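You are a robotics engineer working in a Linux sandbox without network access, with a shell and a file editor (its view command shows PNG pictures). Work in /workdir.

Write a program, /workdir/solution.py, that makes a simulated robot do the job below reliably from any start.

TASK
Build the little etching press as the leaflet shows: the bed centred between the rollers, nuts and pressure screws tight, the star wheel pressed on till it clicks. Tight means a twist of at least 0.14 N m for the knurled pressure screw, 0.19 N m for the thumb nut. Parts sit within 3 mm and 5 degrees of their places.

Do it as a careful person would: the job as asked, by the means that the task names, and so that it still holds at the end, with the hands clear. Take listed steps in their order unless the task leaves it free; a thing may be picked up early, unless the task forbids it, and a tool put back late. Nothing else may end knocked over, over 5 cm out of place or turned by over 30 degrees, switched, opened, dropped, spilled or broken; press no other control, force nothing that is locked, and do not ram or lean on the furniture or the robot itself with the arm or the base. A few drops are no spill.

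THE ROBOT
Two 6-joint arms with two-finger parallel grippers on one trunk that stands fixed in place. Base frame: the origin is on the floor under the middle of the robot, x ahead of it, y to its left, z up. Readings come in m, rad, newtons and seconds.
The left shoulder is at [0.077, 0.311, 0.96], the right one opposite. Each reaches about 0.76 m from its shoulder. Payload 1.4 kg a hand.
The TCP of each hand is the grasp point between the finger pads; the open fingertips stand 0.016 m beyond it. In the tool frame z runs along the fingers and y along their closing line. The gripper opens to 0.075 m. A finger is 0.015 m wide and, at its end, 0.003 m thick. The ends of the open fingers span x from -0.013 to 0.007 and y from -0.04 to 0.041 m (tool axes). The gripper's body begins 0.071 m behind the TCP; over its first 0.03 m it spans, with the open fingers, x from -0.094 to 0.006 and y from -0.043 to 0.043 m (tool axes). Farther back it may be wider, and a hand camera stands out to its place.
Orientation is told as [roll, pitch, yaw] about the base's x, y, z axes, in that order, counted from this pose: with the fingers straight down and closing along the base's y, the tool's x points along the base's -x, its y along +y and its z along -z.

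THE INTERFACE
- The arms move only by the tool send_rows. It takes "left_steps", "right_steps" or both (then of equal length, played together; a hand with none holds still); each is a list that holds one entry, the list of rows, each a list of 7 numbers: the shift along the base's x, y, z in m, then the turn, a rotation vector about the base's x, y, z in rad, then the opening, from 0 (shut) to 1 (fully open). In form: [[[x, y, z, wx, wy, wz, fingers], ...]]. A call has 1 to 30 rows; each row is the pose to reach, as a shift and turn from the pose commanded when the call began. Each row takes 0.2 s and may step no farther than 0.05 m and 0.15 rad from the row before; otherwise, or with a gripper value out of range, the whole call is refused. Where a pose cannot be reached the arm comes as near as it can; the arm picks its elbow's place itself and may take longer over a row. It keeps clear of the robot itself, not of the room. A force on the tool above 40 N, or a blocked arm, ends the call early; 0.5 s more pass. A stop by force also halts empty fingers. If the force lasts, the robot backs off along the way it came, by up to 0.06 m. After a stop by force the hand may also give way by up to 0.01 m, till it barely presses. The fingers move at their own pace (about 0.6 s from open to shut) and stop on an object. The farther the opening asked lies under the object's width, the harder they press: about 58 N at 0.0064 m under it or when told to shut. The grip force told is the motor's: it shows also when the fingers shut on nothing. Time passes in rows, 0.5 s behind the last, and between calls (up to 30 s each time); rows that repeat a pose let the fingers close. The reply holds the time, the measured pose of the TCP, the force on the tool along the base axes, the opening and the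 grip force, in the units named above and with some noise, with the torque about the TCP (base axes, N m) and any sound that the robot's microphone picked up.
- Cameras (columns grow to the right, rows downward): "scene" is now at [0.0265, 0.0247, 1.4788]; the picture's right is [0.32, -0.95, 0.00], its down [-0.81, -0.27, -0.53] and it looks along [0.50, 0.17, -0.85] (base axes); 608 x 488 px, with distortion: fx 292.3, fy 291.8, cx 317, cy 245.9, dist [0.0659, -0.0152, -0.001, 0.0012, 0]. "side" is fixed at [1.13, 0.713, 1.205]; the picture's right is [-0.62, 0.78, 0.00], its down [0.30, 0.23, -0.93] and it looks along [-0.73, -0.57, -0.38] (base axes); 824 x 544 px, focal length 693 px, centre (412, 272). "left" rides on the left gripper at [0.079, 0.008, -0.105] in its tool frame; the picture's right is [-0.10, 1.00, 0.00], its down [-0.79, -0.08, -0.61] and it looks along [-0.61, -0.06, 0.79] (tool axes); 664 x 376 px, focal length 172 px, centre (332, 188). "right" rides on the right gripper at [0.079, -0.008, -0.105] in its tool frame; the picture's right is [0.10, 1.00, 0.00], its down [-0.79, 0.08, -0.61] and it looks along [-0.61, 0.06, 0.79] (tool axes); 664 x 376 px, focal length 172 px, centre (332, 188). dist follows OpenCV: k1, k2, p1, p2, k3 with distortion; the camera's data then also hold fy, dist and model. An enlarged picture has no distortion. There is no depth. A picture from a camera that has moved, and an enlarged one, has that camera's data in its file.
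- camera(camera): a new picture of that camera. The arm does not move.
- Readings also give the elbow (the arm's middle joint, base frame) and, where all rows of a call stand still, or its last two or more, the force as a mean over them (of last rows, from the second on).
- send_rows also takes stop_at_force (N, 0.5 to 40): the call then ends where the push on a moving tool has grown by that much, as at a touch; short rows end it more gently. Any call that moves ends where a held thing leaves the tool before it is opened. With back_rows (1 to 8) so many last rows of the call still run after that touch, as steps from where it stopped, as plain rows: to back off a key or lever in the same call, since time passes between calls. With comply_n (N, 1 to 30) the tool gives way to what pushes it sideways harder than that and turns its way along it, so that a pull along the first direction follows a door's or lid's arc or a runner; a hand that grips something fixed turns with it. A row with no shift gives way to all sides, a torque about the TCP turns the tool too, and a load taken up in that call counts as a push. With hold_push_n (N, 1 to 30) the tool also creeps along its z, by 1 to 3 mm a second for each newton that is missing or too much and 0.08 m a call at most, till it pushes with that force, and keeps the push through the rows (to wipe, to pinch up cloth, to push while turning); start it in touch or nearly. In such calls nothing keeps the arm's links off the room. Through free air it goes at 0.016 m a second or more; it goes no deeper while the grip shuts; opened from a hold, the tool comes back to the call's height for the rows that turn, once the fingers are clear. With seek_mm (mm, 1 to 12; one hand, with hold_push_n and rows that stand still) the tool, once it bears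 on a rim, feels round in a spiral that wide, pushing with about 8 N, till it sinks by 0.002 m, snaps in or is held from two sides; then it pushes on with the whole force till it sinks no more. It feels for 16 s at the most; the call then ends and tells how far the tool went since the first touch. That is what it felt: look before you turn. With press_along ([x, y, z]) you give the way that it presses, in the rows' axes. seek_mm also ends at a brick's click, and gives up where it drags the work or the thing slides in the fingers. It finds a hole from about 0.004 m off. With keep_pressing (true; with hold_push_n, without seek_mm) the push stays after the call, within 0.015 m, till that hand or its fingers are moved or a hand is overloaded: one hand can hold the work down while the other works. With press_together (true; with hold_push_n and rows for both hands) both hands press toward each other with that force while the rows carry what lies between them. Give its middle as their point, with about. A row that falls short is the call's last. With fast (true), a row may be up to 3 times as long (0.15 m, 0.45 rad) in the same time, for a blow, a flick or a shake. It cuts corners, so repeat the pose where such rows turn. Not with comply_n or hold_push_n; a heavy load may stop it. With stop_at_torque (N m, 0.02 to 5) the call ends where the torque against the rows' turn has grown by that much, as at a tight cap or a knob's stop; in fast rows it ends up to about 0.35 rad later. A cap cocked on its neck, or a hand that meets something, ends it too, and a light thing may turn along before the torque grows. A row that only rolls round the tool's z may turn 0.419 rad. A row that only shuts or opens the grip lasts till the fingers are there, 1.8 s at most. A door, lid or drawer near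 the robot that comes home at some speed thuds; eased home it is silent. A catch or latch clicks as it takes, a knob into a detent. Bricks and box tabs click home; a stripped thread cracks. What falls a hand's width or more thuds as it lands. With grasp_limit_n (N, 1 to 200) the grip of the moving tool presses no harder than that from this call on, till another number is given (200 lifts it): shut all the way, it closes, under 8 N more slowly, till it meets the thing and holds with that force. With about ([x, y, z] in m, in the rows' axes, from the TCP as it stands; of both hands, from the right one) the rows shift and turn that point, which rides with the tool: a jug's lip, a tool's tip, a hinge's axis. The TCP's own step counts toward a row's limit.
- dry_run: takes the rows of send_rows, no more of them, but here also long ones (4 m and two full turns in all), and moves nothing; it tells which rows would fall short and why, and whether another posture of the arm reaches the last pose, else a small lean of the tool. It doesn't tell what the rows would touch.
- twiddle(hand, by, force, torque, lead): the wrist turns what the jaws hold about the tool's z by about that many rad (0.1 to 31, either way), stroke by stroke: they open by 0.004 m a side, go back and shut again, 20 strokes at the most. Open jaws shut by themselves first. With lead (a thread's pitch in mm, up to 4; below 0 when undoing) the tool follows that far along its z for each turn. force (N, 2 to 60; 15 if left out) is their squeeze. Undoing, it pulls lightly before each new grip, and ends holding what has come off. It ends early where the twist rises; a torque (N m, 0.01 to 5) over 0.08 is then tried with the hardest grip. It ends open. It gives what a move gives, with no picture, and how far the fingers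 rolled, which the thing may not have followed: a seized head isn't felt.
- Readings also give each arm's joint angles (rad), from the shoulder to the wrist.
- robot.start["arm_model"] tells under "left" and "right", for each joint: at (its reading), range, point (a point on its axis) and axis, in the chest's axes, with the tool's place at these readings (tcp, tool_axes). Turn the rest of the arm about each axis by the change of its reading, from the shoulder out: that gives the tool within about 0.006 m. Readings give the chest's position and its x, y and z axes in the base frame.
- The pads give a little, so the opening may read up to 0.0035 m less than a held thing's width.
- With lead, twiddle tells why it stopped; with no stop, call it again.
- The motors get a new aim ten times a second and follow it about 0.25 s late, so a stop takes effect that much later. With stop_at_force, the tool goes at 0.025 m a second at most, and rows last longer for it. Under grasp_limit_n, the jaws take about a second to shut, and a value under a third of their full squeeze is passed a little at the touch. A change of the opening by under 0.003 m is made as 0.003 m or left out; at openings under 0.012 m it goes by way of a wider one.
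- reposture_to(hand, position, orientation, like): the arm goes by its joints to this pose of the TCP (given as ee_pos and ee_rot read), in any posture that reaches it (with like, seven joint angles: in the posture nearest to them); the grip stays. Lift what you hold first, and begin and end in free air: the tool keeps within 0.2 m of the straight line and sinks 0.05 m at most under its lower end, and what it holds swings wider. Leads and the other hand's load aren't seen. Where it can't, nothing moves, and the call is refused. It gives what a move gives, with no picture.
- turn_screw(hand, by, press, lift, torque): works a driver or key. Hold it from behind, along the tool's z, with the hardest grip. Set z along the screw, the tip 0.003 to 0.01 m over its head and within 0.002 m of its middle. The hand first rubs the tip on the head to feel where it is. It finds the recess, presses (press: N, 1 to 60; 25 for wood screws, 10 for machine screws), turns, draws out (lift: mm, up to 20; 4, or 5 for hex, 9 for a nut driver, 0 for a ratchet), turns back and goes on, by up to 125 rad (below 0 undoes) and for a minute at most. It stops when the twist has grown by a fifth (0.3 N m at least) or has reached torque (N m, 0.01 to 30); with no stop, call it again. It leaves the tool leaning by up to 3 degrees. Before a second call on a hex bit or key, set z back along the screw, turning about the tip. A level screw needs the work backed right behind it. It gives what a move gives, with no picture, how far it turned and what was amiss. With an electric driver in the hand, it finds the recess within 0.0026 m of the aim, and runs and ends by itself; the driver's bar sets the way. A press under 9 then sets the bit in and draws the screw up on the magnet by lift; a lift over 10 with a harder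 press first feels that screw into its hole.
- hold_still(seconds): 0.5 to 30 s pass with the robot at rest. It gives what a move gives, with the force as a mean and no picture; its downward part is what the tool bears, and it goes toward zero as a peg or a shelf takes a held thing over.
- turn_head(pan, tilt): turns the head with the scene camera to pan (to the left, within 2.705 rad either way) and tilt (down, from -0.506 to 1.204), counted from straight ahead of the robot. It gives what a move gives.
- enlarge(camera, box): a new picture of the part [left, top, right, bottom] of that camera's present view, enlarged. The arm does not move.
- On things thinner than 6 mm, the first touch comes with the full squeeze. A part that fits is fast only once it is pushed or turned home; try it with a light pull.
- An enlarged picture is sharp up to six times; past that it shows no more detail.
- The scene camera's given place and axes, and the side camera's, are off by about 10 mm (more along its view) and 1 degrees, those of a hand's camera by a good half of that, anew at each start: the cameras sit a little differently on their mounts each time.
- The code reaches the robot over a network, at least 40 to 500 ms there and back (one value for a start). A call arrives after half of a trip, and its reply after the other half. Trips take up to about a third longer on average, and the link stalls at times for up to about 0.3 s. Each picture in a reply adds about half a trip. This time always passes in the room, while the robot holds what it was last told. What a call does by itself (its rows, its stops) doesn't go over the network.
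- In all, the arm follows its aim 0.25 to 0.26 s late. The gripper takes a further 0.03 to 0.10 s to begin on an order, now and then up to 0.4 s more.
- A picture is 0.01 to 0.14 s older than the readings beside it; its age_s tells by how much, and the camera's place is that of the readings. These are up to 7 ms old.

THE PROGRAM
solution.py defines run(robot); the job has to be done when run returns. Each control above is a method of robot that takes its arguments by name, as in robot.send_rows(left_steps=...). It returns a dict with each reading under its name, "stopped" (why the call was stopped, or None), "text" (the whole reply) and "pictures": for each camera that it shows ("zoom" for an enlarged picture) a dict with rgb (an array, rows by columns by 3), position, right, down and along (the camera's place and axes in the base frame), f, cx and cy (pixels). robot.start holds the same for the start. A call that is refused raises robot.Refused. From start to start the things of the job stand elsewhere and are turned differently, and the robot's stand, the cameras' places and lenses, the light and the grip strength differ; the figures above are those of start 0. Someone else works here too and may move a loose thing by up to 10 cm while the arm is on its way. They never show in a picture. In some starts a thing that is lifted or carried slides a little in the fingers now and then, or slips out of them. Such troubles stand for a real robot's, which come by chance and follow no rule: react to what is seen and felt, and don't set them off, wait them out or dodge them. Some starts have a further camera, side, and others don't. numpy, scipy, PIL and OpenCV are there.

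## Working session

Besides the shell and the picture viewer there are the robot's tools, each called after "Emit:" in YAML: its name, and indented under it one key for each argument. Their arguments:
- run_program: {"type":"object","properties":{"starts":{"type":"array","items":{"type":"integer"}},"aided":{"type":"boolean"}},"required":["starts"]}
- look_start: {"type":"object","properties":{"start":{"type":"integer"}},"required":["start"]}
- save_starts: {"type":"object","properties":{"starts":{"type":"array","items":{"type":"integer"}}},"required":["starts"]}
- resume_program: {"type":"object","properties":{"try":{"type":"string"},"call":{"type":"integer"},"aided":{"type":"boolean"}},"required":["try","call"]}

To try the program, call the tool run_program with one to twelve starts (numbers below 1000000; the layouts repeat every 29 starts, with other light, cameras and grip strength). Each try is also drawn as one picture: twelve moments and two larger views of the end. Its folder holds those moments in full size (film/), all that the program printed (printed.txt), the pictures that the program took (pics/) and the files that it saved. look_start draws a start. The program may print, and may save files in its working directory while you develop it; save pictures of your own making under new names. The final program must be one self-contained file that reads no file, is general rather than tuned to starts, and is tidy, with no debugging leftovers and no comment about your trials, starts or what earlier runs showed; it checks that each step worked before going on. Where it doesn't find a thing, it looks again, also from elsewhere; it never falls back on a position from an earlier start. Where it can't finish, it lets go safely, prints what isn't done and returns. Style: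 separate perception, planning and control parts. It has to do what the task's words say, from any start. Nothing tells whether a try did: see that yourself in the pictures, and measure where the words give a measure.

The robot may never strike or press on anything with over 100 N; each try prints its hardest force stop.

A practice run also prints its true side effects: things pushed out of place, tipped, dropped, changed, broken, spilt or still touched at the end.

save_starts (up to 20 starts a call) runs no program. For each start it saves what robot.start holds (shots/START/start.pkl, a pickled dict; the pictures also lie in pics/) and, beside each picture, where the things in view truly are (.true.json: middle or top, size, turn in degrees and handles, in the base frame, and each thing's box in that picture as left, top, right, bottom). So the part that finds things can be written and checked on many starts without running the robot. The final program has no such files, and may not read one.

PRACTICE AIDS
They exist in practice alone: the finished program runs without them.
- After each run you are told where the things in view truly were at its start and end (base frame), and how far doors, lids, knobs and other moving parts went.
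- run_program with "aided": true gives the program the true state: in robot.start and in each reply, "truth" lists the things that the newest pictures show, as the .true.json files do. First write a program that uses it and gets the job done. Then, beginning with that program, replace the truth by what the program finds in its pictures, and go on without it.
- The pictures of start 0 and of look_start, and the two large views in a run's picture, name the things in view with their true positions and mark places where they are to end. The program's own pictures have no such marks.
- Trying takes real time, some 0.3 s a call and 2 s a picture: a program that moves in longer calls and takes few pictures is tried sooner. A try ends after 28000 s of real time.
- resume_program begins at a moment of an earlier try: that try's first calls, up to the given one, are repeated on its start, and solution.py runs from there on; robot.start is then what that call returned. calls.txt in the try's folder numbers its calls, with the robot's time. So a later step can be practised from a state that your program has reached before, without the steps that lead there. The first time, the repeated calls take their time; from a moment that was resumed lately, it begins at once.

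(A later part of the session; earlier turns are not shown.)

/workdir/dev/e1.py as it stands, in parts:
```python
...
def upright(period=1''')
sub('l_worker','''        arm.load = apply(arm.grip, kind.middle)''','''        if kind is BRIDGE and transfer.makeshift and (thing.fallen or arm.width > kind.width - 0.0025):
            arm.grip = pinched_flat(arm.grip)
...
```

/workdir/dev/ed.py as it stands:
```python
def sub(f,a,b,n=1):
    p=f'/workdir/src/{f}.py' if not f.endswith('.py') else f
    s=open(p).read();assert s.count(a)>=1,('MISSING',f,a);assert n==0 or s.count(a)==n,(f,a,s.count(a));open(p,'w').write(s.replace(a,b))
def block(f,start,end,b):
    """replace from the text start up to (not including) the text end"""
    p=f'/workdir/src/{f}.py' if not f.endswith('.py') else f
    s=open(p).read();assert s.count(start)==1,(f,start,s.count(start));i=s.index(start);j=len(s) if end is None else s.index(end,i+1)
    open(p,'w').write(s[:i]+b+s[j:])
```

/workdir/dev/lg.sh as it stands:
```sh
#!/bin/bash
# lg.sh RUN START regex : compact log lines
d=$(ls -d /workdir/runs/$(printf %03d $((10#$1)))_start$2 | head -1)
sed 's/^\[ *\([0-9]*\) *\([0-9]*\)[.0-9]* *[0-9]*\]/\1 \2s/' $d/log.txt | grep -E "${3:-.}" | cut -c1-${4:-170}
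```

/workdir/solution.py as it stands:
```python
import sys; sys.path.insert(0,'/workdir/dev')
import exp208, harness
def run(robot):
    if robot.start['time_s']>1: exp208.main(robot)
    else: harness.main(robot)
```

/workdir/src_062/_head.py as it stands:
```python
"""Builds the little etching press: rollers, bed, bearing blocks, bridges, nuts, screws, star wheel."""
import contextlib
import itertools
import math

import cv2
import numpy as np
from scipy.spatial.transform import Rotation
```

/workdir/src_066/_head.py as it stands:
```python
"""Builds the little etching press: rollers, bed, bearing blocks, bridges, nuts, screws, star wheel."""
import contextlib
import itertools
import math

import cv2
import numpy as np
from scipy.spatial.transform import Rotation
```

Emit:
run_program:
  starts: [208,154,162,183]

```text
start 208: the program ran to its end; ended at 547 s after 409 calls; force stops 0; side effects: none; picture: runs/070_start208/film.png
truly, at the start (base frame, m): press stand middle [0.544, 0.152, 0.825], turned -88.0 degrees; long drive roller middle [0.451, 0.441, 0.765], turned 15.0 degrees; short pressure roller middle [0.526, 0.459, 0.765], turned 176.0 degrees; press bed middle [0.542, 0.292, 0.751], turned -88.0 degrees; bearing block middle [0.378, -0.008, 0.754], turned 40.0 degrees; bridge middle [0.358, 0.377, 0.748], turned 18.0 degrees; bearing block middle [0.683, -0.038, 0.754], turned -37.0 degrees; bridge middle [0.686, 0.204, 0.748], turned 1.0 degrees; knurled pressure screw middle [0.713, -0.156, 0.768], turned -69.0 degrees; thumb nut middle [0.404, -0.098, 0.747], turned -101.0 degrees; thumb nut middle [0.559, -0.17, 0.747], turned -74.0 degrees; knurled pressure screw middle [0.734, -0.212, 0.768], turned -69.0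 degrees; thumb nut middle [0.544, -0.257, 0.747], turned -67.0 degrees; thumb nut middle [0.601, -0.258, 0.747], turned -67.0 degrees; star wheel middle [0.55, -0.037, 0.754], turned -159.0 degrees; roller cradle middle [0.488, 0.456, 0.747], turned -85.0 degrees
truly, at the end (base frame, m): press stand middle [0.544, 0.13, 0.825], turned -88.0 degrees; long drive roller middle [0.545, 0.119, 0.812], turned 2.0 degrees; short pressure roller middle [0.544, 0.13, 0.854], turned 2.0 degrees; press bed middle [0.544, 0.129, 0.841], turned -88.0 degrees; bearing block middle [0.542, 0.189, 0.874], turned 92.0 degrees; bridge middle [0.543, 0.189, 0.898], turned 92.0 degrees; bearing block middle [0.547, 0.071, 0.874], turned -88.0 degrees; bridge middle [0.547, 0.072, 0.898], turned -88.0 degrees; knurled pressure screw middle [0.713, -0.156, 0.768], turned -69.0 degrees; thumb nut middle [0.404, -0.098, 0.747], turned -101.0 degrees; thumb nut middle [0.559, -0.17, 0.747], turned -74.0 degrees; knurled pressure screw middle [0.734, -0.212, 0.768], turned -69.0 degrees; thumb nut middle [0.544, -0.257, 0.747], turned -67.0 degrees; thumb nut middle [0.601, -0.258, 0.747], turned -67.0 degrees; star wheel middle [0.55, -0.037, 0.754], turned -159.0 degrees; leaflet middle [0.862, 0.104, 0.873], turned -86.0 degrees
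trouble: the hand does not get to the bearing block

start 154: the program ran to its end; ended at 485 s after 347 calls; force stops 0; side effects: none; picture: runs/070_start154/film.png
truly, at the start (base frame, m): press stand middle [0.579, 0.079, 0.825], turned -85.0 degrees; long drive roller middle [0.388, 0.402, 0.765], turned 12.0 degrees; short pressure roller middle [0.463, 0.415, 0.765], turned 172.0 degrees; press bed middle [0.515, 0.232, 0.751], turned -88.0 degrees; bearing block middle [0.378, 0.037, 0.754], turned -92.0 degrees; bridge middle [0.768, 0.449, 0.748], turned -104.0 degrees; bearing block middle [0.371, -0.323, 0.754], turned 84.0 degrees; bridge middle [0.593, 0.475, 0.748], turned 39.0 degrees; knurled pressure screw middle [0.562, -0.208, 0.768], turned -80.0 degrees; thumb nut middle [0.465, -0.14, 0.747], turned 178.0 degrees; thumb nut middle [0.362, -0.207, 0.747], turned -97.0 degrees; knurled pressure screw middle [0.572, -0.267, 0.768], turned -80.0 degrees; thumb nut middle [0.429, -0.296, 0.747], turned -69.0 degrees; thumb nut middle [0.503, -0.267, 0.747], turned -70.0 degrees; star wheel middle [0.617, -0.098, 0.754], turned -1.0 degrees; roller cradle middle [0.425, 0.414, 0.747], turned -89.0 degrees
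truly, at the end (base frame, m): press stand middle [0.579, 0.079, 0.825], turned -85.0 degrees; long drive roller middle [0.581, 0.068, 0.812], turned 5.0 degrees; short pressure roller middle [0.579, 0.079, 0.854], turned 5.0 degrees; press bed middle [0.579, 0.08, 0.841], turned -84.0 degrees; bearing block middle [0.585, 0.021, 0.874], turned -84.0 degrees; bridge middle [0.584, 0.02, 0.898], turned -85.0 degrees; bearing block middle [0.574, 0.138, 0.874], turned -85.0 degrees; bridge middle [0.573, 0.137, 0.898], turned 95.0 degrees; knurled pressure screw middle [0.562, -0.208, 0.768], turned -80.0 degrees; thumb nut middle [0.465, -0.14, 0.747], turned 178.0 degrees; thumb nut middle [0.362, -0.207, 0.747], turned -97.0 degrees; knurled pressure screw middle [0.572, -0.267, 0.768], turned -80.0 degrees; thumb nut middle [0.429, -0.296, 0.747], turned -69.0 degrees; thumb nut middle [0.503, -0.267, 0.747], turned -70.0 degrees; star wheel middle [0.617, -0.098, 0.754], turned -1.0 degrees; leaflet middle [0.844, 0.028, 0.873], turned -87.0 degrees

start 162: the program ran to its end; ended at 520 s after 362 calls; force stops 0; side effects: none; picture: runs/070_start162/film.png
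truly, at the start (base frame, m): press stand middle [0.584, -0.02, 0.825], turned -97.0 degrees; long drive roller middle [0.49, 0.316, 0.765], turned 9.0 degrees; short pressure roller middle [0.566, 0.326, 0.765], turned 169.0 degrees; press bed middle [0.527, 0.159, 0.751], turned -94.0 degrees; bearing block middle [0.423, -0.099, 0.754], turned 33.0 degrees; bridge middle [0.735, 0.446, 0.748], turned 25.0 degrees; bearing block middle [0.489, -0.197, 0.754], turned 125.0 degrees; bridge middle [0.786, 0.306, 0.748], turned 77.0 degrees; knurled pressure screw middle [0.696, -0.371, 0.768], turned -96.0 degrees; thumb nut middle [0.462, -0.327, 0.747], turned -117.0 degrees; thumb nut middle [0.513, -0.299, 0.747], turned -98.0 degrees; knurled pressure screw middle [0.689, -0.431, 0.768], turned -96.0 degrees; thumb nut middle [0.561, -0.423, 0.747], turned -96.0 degrees; thumb nut middle [0.414, -0.354, 0.747], turned -103.0 degrees; star wheel middle [0.664, -0.239, 0.754], turned -39.0 degrees; roller cradle middle [0.528, 0.327, 0.747], turned -91.0 degrees
truly, at the end (base frame, m): press stand middle [0.584, -0.02, 0.825], turned -97.0 degrees; long drive roller middle [0.582, -0.032, 0.812], turned -7.0 degrees; short pressure roller middle [0.585, -0.019, 0.854], turned -7.0 degrees; press bed middle [0.582, -0.019, 0.841], turned -98.0 degrees; bearing block middle [0.591, 0.039, 0.874], turned 83.0 degrees; bridge middle [0.592, 0.04, 0.898], turned 83.0 degrees; bearing block middle [0.576, -0.078, 0.874], turned 83.0 degrees; bridge middle [0.577, -0.079, 0.898], turned 82.0 degrees; knurled pressure screw middle [0.696, -0.371, 0.768], turned -96.0 degrees; thumb nut middle [0.462, -0.327, 0.747], turned -117.0 degrees; thumb nut middle [0.513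, -0.299, 0.747], turned -98.0 degrees; knurled pressure screw middle [0.689, -0.431, 0.768], turned -96.0 degrees; thumb nut middle [0.561, -0.423, 0.747], turned -96.0 degrees; thumb nut middle [0.414, -0.354, 0.747], turned -103.0 degrees; star wheel middle [0.664, -0.239, 0.754], turned -39.0 degrees; leaflet middle [0.875, 0.019, 0.873], turned -92.0 degrees

start 183: the program ran to its end; ended at 439 s after 333 calls; force stops 0; side effects: none; picture: runs/070_start183/film.png
truly, at the start (base frame, m): press stand middle [0.579, 0.079, 0.825], turned -85.0 degrees; long drive roller middle [0.388, 0.402, 0.765], turned 12.0 degrees; short pressure roller middle [0.463, 0.415, 0.765], turned 172.0 degrees; press bed middle [0.515, 0.232, 0.751], turned -88.0 degrees; bearing block middle [0.378, 0.037, 0.754], turned -92.0 degrees; bridge middle [0.768, 0.449, 0.748], turned -104.0 degrees; bearing block middle [0.371, -0.323, 0.754], turned 84.0 degrees; bridge middle [0.593, 0.475, 0.748], turned 39.0 degrees; knurled pressure screw middle [0.562, -0.208, 0.768], turned -80.0 degrees; thumb nut middle [0.465, -0.14, 0.747], turned 178.0 degrees; thumb nut middle [0.362, -0.207, 0.747], turned -97.0 degrees; knurled pressure screw middle [0.572, -0.267, 0.768], turned -80.0 degrees; thumb nut middle [0.429, -0.296, 0.747], turned -69.0 degrees; thumb nut middle [0.503, -0.267, 0.747], turned -70.0 degrees; star wheel middle [0.617, -0.098, 0.754], turned -1.0 degrees; roller cradle middle [0.425, 0.414, 0.747], turned -89.0 degrees
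truly, at the end (base frame, m): press stand middle [0.579, 0.079, 0.825], turned -85.0 degrees; long drive roller middle [0.581, 0.069, 0.812], turned 5.0 degrees; short pressure roller middle [0.579, 0.079, 0.854], turned 5.0 degrees; press bed middle [0.579, 0.079, 0.841], turned -85.0 degrees; bearing block middle [0.574, 0.138, 0.874], turned -85.0 degrees; bridge middle [0.584, 0.02, 0.898], turned -85.0 degrees; bearing block middle [0.585, 0.02, 0.874], turned 95.0 degrees; bridge middle [0.573, 0.138, 0.898], turned 95.0 degrees; knurled pressure screw middle [0.562, -0.208, 0.768], turned -80.0 degrees; thumb nut middle [0.465, -0.14, 0.747], turned 178.0 degrees; thumb nut middle [0.362, -0.207, 0.747], turned -97.0 degrees; knurled pressure screw middle [0.572, -0.267, 0.768], turned -80.0 degrees; thumb nut middle [0.429, -0.296, 0.747], turned -69.0 degrees; thumb nut middle [0.503, -0.267, 0.747], turned -70.0 degrees; star wheel middle [0.617, -0.098, 0.754], turned -1.0 degrees; leaflet middle [0.844, 0.028, 0.873], turned -87.0 degrees
```

```bash
cd /workdir; for s in 208 154 162 183; do echo == $s; dev/lg.sh 70 $s "TRANSFER bridge|MISHAP|propped|FLAT|DONE bridge|down" ; done
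```

```text
== 208
63 63s propped scene 0.683 134 [677.2, 190.1, 745.3] [5.2, 3.8, 4.0, 13.7, -2.3, 1.1]
89 106s TRANSFER bridge left 0.487 makeshift [0.36, 0.2] tilt 50.000
110 145s down [-0.8, -0.4, 2.5, 3.3, -9.7, 6.6] [-1.3, 0.2, 3.2]
270 365s MISHAP the hand does not get to the bearing block 
292 400s down [-1.3, -1.7, 2.3, -2.6, -9.1, 0.5] [-2.5, -0.4, 1.1]
338 452s TRANSFER bridge left 1.079  None tilt 30.000
375 503s DONE bridge [0.0, 59.0]
375 503s TRANSFER bridge left 1.012  None tilt 45.000
409 546s DONE bridge [0.0, -59.0]
== 154
225 313s down [1.9, -0.6, 1.0, 0.5, 2.4, 2.4] [-0.9, -1.3, 1.9]
262 368s TRANSFER bridge left 0.555  None tilt 45.000
295 412s DONE bridge [0.0, 59.0]
295 412s TRANSFER bridge left 0.242 makeshift [0.64, 0.4] tilt 50.000
306 432s FLAT [4.3, -19.6, -0.0, -0.0, -0.9, 422.1]
311 440s down [-2.9, -1.1, 1.3, 2.7, -14.8, 4.8] [-1.8, -0.2, 2.6]
315 444s TRANSFER bridge left 0.714  None tilt 45.000
347 484s DONE bridge [0.0, -59.0]
== 162
252 356s TRANSFER bridge left 0.367 makeshift [0.6, 0.44] tilt 54.000
272 392s down [-1.0, 1.4, 1.0, -7.0, -1.1, -3.1] [-2.2, -0.5, 1.3]
276 396s TRANSFER bridge left 0.874  None tilt 45.000
307 435s DONE bridge [0.0, 59.0]
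307 435s TRANSFER bridge left 0.320 makeshift [0.44, 0.16] tilt 50.000
318 454s FLAT [1.8, -12.9, 0.1, -0.0, 2.2, 275.9]
323 464s down [-0.1, 1.1, 2.9, -0.0, -9.7, 2.0] [-1.8, 1.1, 1.7]
327 468s TRANSFER bridge right 0.886  None tilt 45.000
362 519s DONE bridge [0.0, -59.0]
== 183
240 315s TRANSFER bridge left 0.545  None tilt 45.000
275 363s DONE bridge [0.0, 59.0]
275 363s TRANSFER bridge left 0.244 makeshift [0.64, 0.4] tilt 50.000
290 386s FLAT [4.2, -19.3, -0.0, -0.0, -0.6, 418.7]
295 394s down [1.0, 1.6, 1.5, -2.4, -5.1, -0.2] [-1.3, -0.5, 1.2]
299 398s TRANSFER bridge left 0.725  None tilt 45.000
333 438s DONE bridge [0.0, -59.0]
```

```bash
cd /workdir; dev/lg.sh 70 208 "TRANSFER|MISHAP|HEMMED|width|take |lifted|down|SHORT|STOP" | sed -n '1,12p;28,52p'; for s in 154 162 183; do dev/lg.sh 70 $s | grep -A6 FLAT | cut -c1-130; done
```

```text
68 63s HEMMED bridge [0.68, 0.19]
89 106s TRANSFER bridge left 0.487 makeshift [0.36, 0.2] tilt 50.000
92 120s take 0.022 [0.0, 0.1, -0.3, 3.5, -0.9, -2.5] [-3.2, -0.8, 0.4]
98 127s take 0.000 [-3.0, 1.6, -1.3, -17.7, -4.2, 6.7] [-1.3, -0.7, 0.3]
104 134s take 0.000 [-3.4, 1.2, -0.7, -16.6, 4.8, 8.1] [0.1, -0.4, 2.2]
105 135s width 0.018 [-1.3, 0.1, 1.5]
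106 137s lifted [6.9, -1.8, -0.0, 2.3, 27.4, -13.9] [-0.5, -0.5, -1.7] [-0.01, -0.01, 0.02] [0.52, 5.18, -5.28, 28.56, 10.73, 1.1]
110 145s down [-0.8, -0.4, 2.5, 3.3, -9.7, 6.6] [-1.3, 0.2, 3.2]
114 149s TRANSFER long drive roller left 0.814  None tilt 21.306
117 158s take 0.022 [-0.0, -2.8, 0.2, 6.8, 2.6, -0.4] [-0.8, -1.2, 0.3]
121 162s take 0.000 [-0.6, -0.7, 0.0, 4.7, 2.6, -0.6] [0.5, 0.6, -0.2]
124 165s take 0.000 [0.3, -0.5, 0.9, 6.1, 2.9, 18.5] [-0.1, -0.7, -0.2]
213 294s take 0.022 [-2.1, -0.8, -0.8, -0.4, -7.6, -1.7] [0.3, -0.8, 0.1]
215 296s take 0.000 [0.6, 0.6, 0.3, -0.8, 0.4, -3.2] [-0.5, -0.3, 0.7]
216 296s take 0.000 [0.4, -0.1, 0.1, -0.5, 0.4, -2.1] [-0.5, -0.3, 0.7]
217 297s width 0.022 [-0.6, 0.9, -0.5]
218 299s lifted [3.2, 0.7, 3.0, 1.4, 14.0, -2.0] [0.3, 0.3, -3.1] [0.0, -0.01, -0.01] [-2.26, 10.17, -2.55, 6.54, -0.76, -0.63]
253 339s TRANSFER bearing block right 0.404  None tilt 50.000
257 350s take 0.022 [-0.5, -0.9, -1.3, 1.4, -4.3, -3.0] [-1.1, -1.1, 0.3]
264 358s take 0.000 [-16.3, -4.6, -6.0, 19.7, -58.2, -20.3] [-3.2, -1.5, 1.3]
270 365s take 0.000 [16.1, 5.8, 3.1, -22.5, 4.2, 30.4] [0.6, 0.1, 3.8]
270 365s MISHAP the hand does not get to the bearing block 
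278 373s TRANSFER bearing block right 0.253 makeshift [0.62, -0.1] tilt 54.000
281 386s take 0.022 [-0.1, -1.3, 0.2, 3.4, -4.9, 0.8] [3.2, 0.6, -1.4]
283 388s take 0.000 [-0.3, -0.0, -0.0, -0.1, -1.9, -0.9] [-1.9, -0.9, 1.4]
286 390s take 0.000 [-0.7, -0.3, -0.3, -6.9, -6.9, 4.7] [1.6, 1.4, -0.4]
287 392s width 0.022 [0.4, 0.1, 0.6]
288 394s lifted [4.5, -0.7, 0.7, -0.2, 17.9, 4.3] [0.8, -0.1, -1.9] [-0.01, -0.01, 0.01] [-1.35, 9.08, -13.82, 23.03, 0.78, 0.01]
292 400s down [-1.3, -1.7, 2.3, -2.6, -9.1, 0.5] [-2.5, -0.4, 1.1]
296 404s TRANSFER bearing block right 0.594  None tilt 50.000
299 407s take 0.022 [-0.9, -0.7, -0.6, 1.0, -3.9, 1.8] [0.0, -0.1, 0.2]
303 412s take 0.000 [-0.1, -0.6, -0.5, -9.6, 1.1, 4.9] [-0.1, -0.4, -0.7]
305 413s take 0.000 [-0.4, -0.0, 0.4, -1.7, -4.0, 7.1] [-0.4, -0.5, 0.3]
306 414s width 0.022 [0.4, -0.7, 0.1]
307 416s lifted [5.5, -0.1, 1.4, -0.4, 17.0, -1.2] [-0.7, -1.0, -2.5] [-0.02, -0.05, 0.0] [-0.01, 7.63, -3.32, 12.68, -1.73, -0.11]
338 452s TRANSFER bridge left 1.079  None tilt 30.000
342 464s take 0.022 [0.6, -1.1, -0.1, -2.8, -0.4, -1.0] [-0.9, 0.9, 0.8]
306 432s FLAT [4.3, -19.6, -0.0, -0.0, -0.9, 422.1]
307 434s lifted [7.5, -0.8, 1.6, 1.9, 21.9, -2.4] [-0.9, 0.6, -2.2] [0.0, 0.03, 0.03] [0.63, 9.92, -6.22, 18.33, -0.36, 1.35]
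308 434s close 139 left bridge 0.68 n371 f1034 [2.3, -0.9, 2.4, 5.2, 12.3, -2.7]
311 440s down [-2.9, -1.1, 1.3, 2.7, -14.8, 4.8] [-1.8, -0.2, 2.6]
315 444s lying 140 left bridge r0 0.89 e123 f512 [650.5, 394.7, 741.6] -4.6
315 444s TRANSFER bridge left 0.714  None tilt 45.000
317 446s lying 141 left bridge r0 0.95 e166 f366 [649.8, 393.8, 739.8] -4.7
318 454s FLAT [1.8, -12.9, 0.1, -0.0, 2.2, 275.9]
319 456s lifted [12.1, -0.0, 2.3, 0.1, 35.0, 0.7] [0.6, 0.3, -1.5] [-0.01, 0.01, -0.03] [0.18, 13.93, -5.8, 26.88, -0.62, 0.14]
320 456s close 146 left bridge 0.74 n369 f1026 [-4.0, -0.6, 0.7, 5.2, 9.2, 14.6]
323 464s down [-0.1, 1.1, 2.9, -0.0, -9.7, 2.0] [-1.8, 1.1, 1.7]
327 468s lying 147 left bridge r0 0.74 e85 f498 [441.1, 163.1, 740.5] 30.4
327 468s TRANSFER bridge right 0.886  None tilt 45.000
330 479s lying 148 right bridge r0 0.87 e141 f365 [445.1, 162.7, 741.9] 29.5
290 386s FLAT [4.2, -19.3, -0.0, -0.0, -0.6, 418.7]
291 388s lifted [4.7, 0.6, 0.6, -1.1, 18.0, -2.4] [3.4, 0.7, -2.4] [0.0, 0.08, -0.03] [-0.93, 8.59, -12.38, 21.76, 1.31, 0.5]
292 388s close 134 left bridge 0.73 n412 f1034 [0.9, 0.7, 1.3, 21.0, -8.9, -0.6]
295 394s down [1.0, 1.6, 1.5, -2.4, -5.1, -0.2] [-1.3, -0.5, 1.2]
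299 398s lying 135 left bridge r0 0.86 e110 f449 [647.7, 399.9, 742.5] -1.7
299 398s TRANSFER bridge left 0.725  None tilt 45.000
301 400s lying 136 left bridge r0 0.92 e185 f369 [647.2, 398.0, 740.9] -1.9
```

```bash
cd /workdir/dev; echo released > flags.txt; python make.py /workdir/solution.py; cp /workdir/solution.py final_071.py; rm -rf ../src_071; cp -r ../src ../src_071; diff final_066.py final_071.py; python -m pyflakes final_071.py 2>&1 | head; awk 'length>120' final_071.py | head
```

```text
undefined set()
2920 lines; long: []
509a510,516
> def pinched_flat(grip):
>     """The pose in the tool's frame of a bridge whose bar was taken askew, once that has turned against the pads."""
>     bar = grip[:3, 0]
>     flat = turned_about(grip, NAIL, turn_onto(bar, bar * [1, 0, 1]))
>     return moved(flat, -apply(flat, BRIDGE.middle)[1] * EY)
> 
> 
996a1004
> PROPPED_PLAY = variances([0.004] * 3, [0.08] * 3)
1135a1144,1156
>     def propped(self, shot, sighting, spot, radius, without=()):
>         """A sighting of the part as it lies aslant at a spot, with one end on something, as the nearest level pose."""
>         kind, rest = sighting.kind, sighting.rest
>         near = moved(sighting.at, spot - apply(sighting.at, kind.spot))
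>         placed, spread = inverse(shot.camera) @ near, as_it_rests(PROPPED_PLAY, rest)
>         fit = search(shot, kind.mesh, scattered(placed, spread, 80), radius,
>                      shot.screen(self.bench, kind, near, without), lambda _: (placed, np.linalg.inv(4 * spread)), 8)
>         at = shot.camera @ fit.placed
>         level = rest.levelled(at)
>         sure = fit.score > BEYOND_DOUBT and apart(at, level)[1] > 4 * DEG and self.coloured(shot, kind, at)
>         return Sighting(kind, rest, moved(level, apply(at, kind.spot) - apply(level, kind.spot)),
>                         fit if sure else Fit(fit.placed))
> 
1142a1164,1165
>         if kind is BRIDGE and max(s.score for s in others) < BEYOND_DOUBT + 0.1:
>             others.append(self.propped(shot, sighting, spot, radius, without))
1171,1173c1194,1197
<         """Whether a sighting is where another thing is known to be."""
<         return any(kind not in CARRIERS and overlapping(sighting.kind, sighting.at, kind, at)
<                    for kind, at in self.bench.placed(without))
---
>         """Whether a sighting is where another thing is known to be; a bridge may have an end on the stand's base."""
>         on_base = moved(sighting.at, 0.012 * (sighting.kind is BRIDGE) * EZ)
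>         return any(overlapping(sighting.kind, on_base if kind is STAND else sighting.at, kind, at)
>                    for kind, at in self.bench.placed(without) if kind not in CARRIERS)
2220a2245,2246
>         if kind is BRIDGE and transfer.makeshift and (thing.fallen or arm.width > kind.width - 0.0025):
>             arm.grip = pinched_flat(arm.grip)
2771a2798,2801
>     def empty_hands(self):
>         if self.holder():
>             self.put_aside(self.holder())
> 
2774a2805
>         self.empty_hands()
2877,2878c2908
<         if self.holder():
<             self.put_aside(self.holder())
---
>         self.empty_hands()
python3.13: No module named pyflakes
```

```bash
cd /workdir/dev; python - <<'E'
from ed import *
sub('l_worker','transfer.makeshift and (thing.fallen or arm.width > kind.width - 0.0025):','transfer.makeshift and not thing.fallen and arm.width > kind.width - 0.0025:')
E
python make.py /workdir/solution.py; cp /workdir/solution.py final_071.py; rm -rf ../src_071; cp -r ../src ../src_071
```

```text
undefined set()
2920 lines; long: []
```

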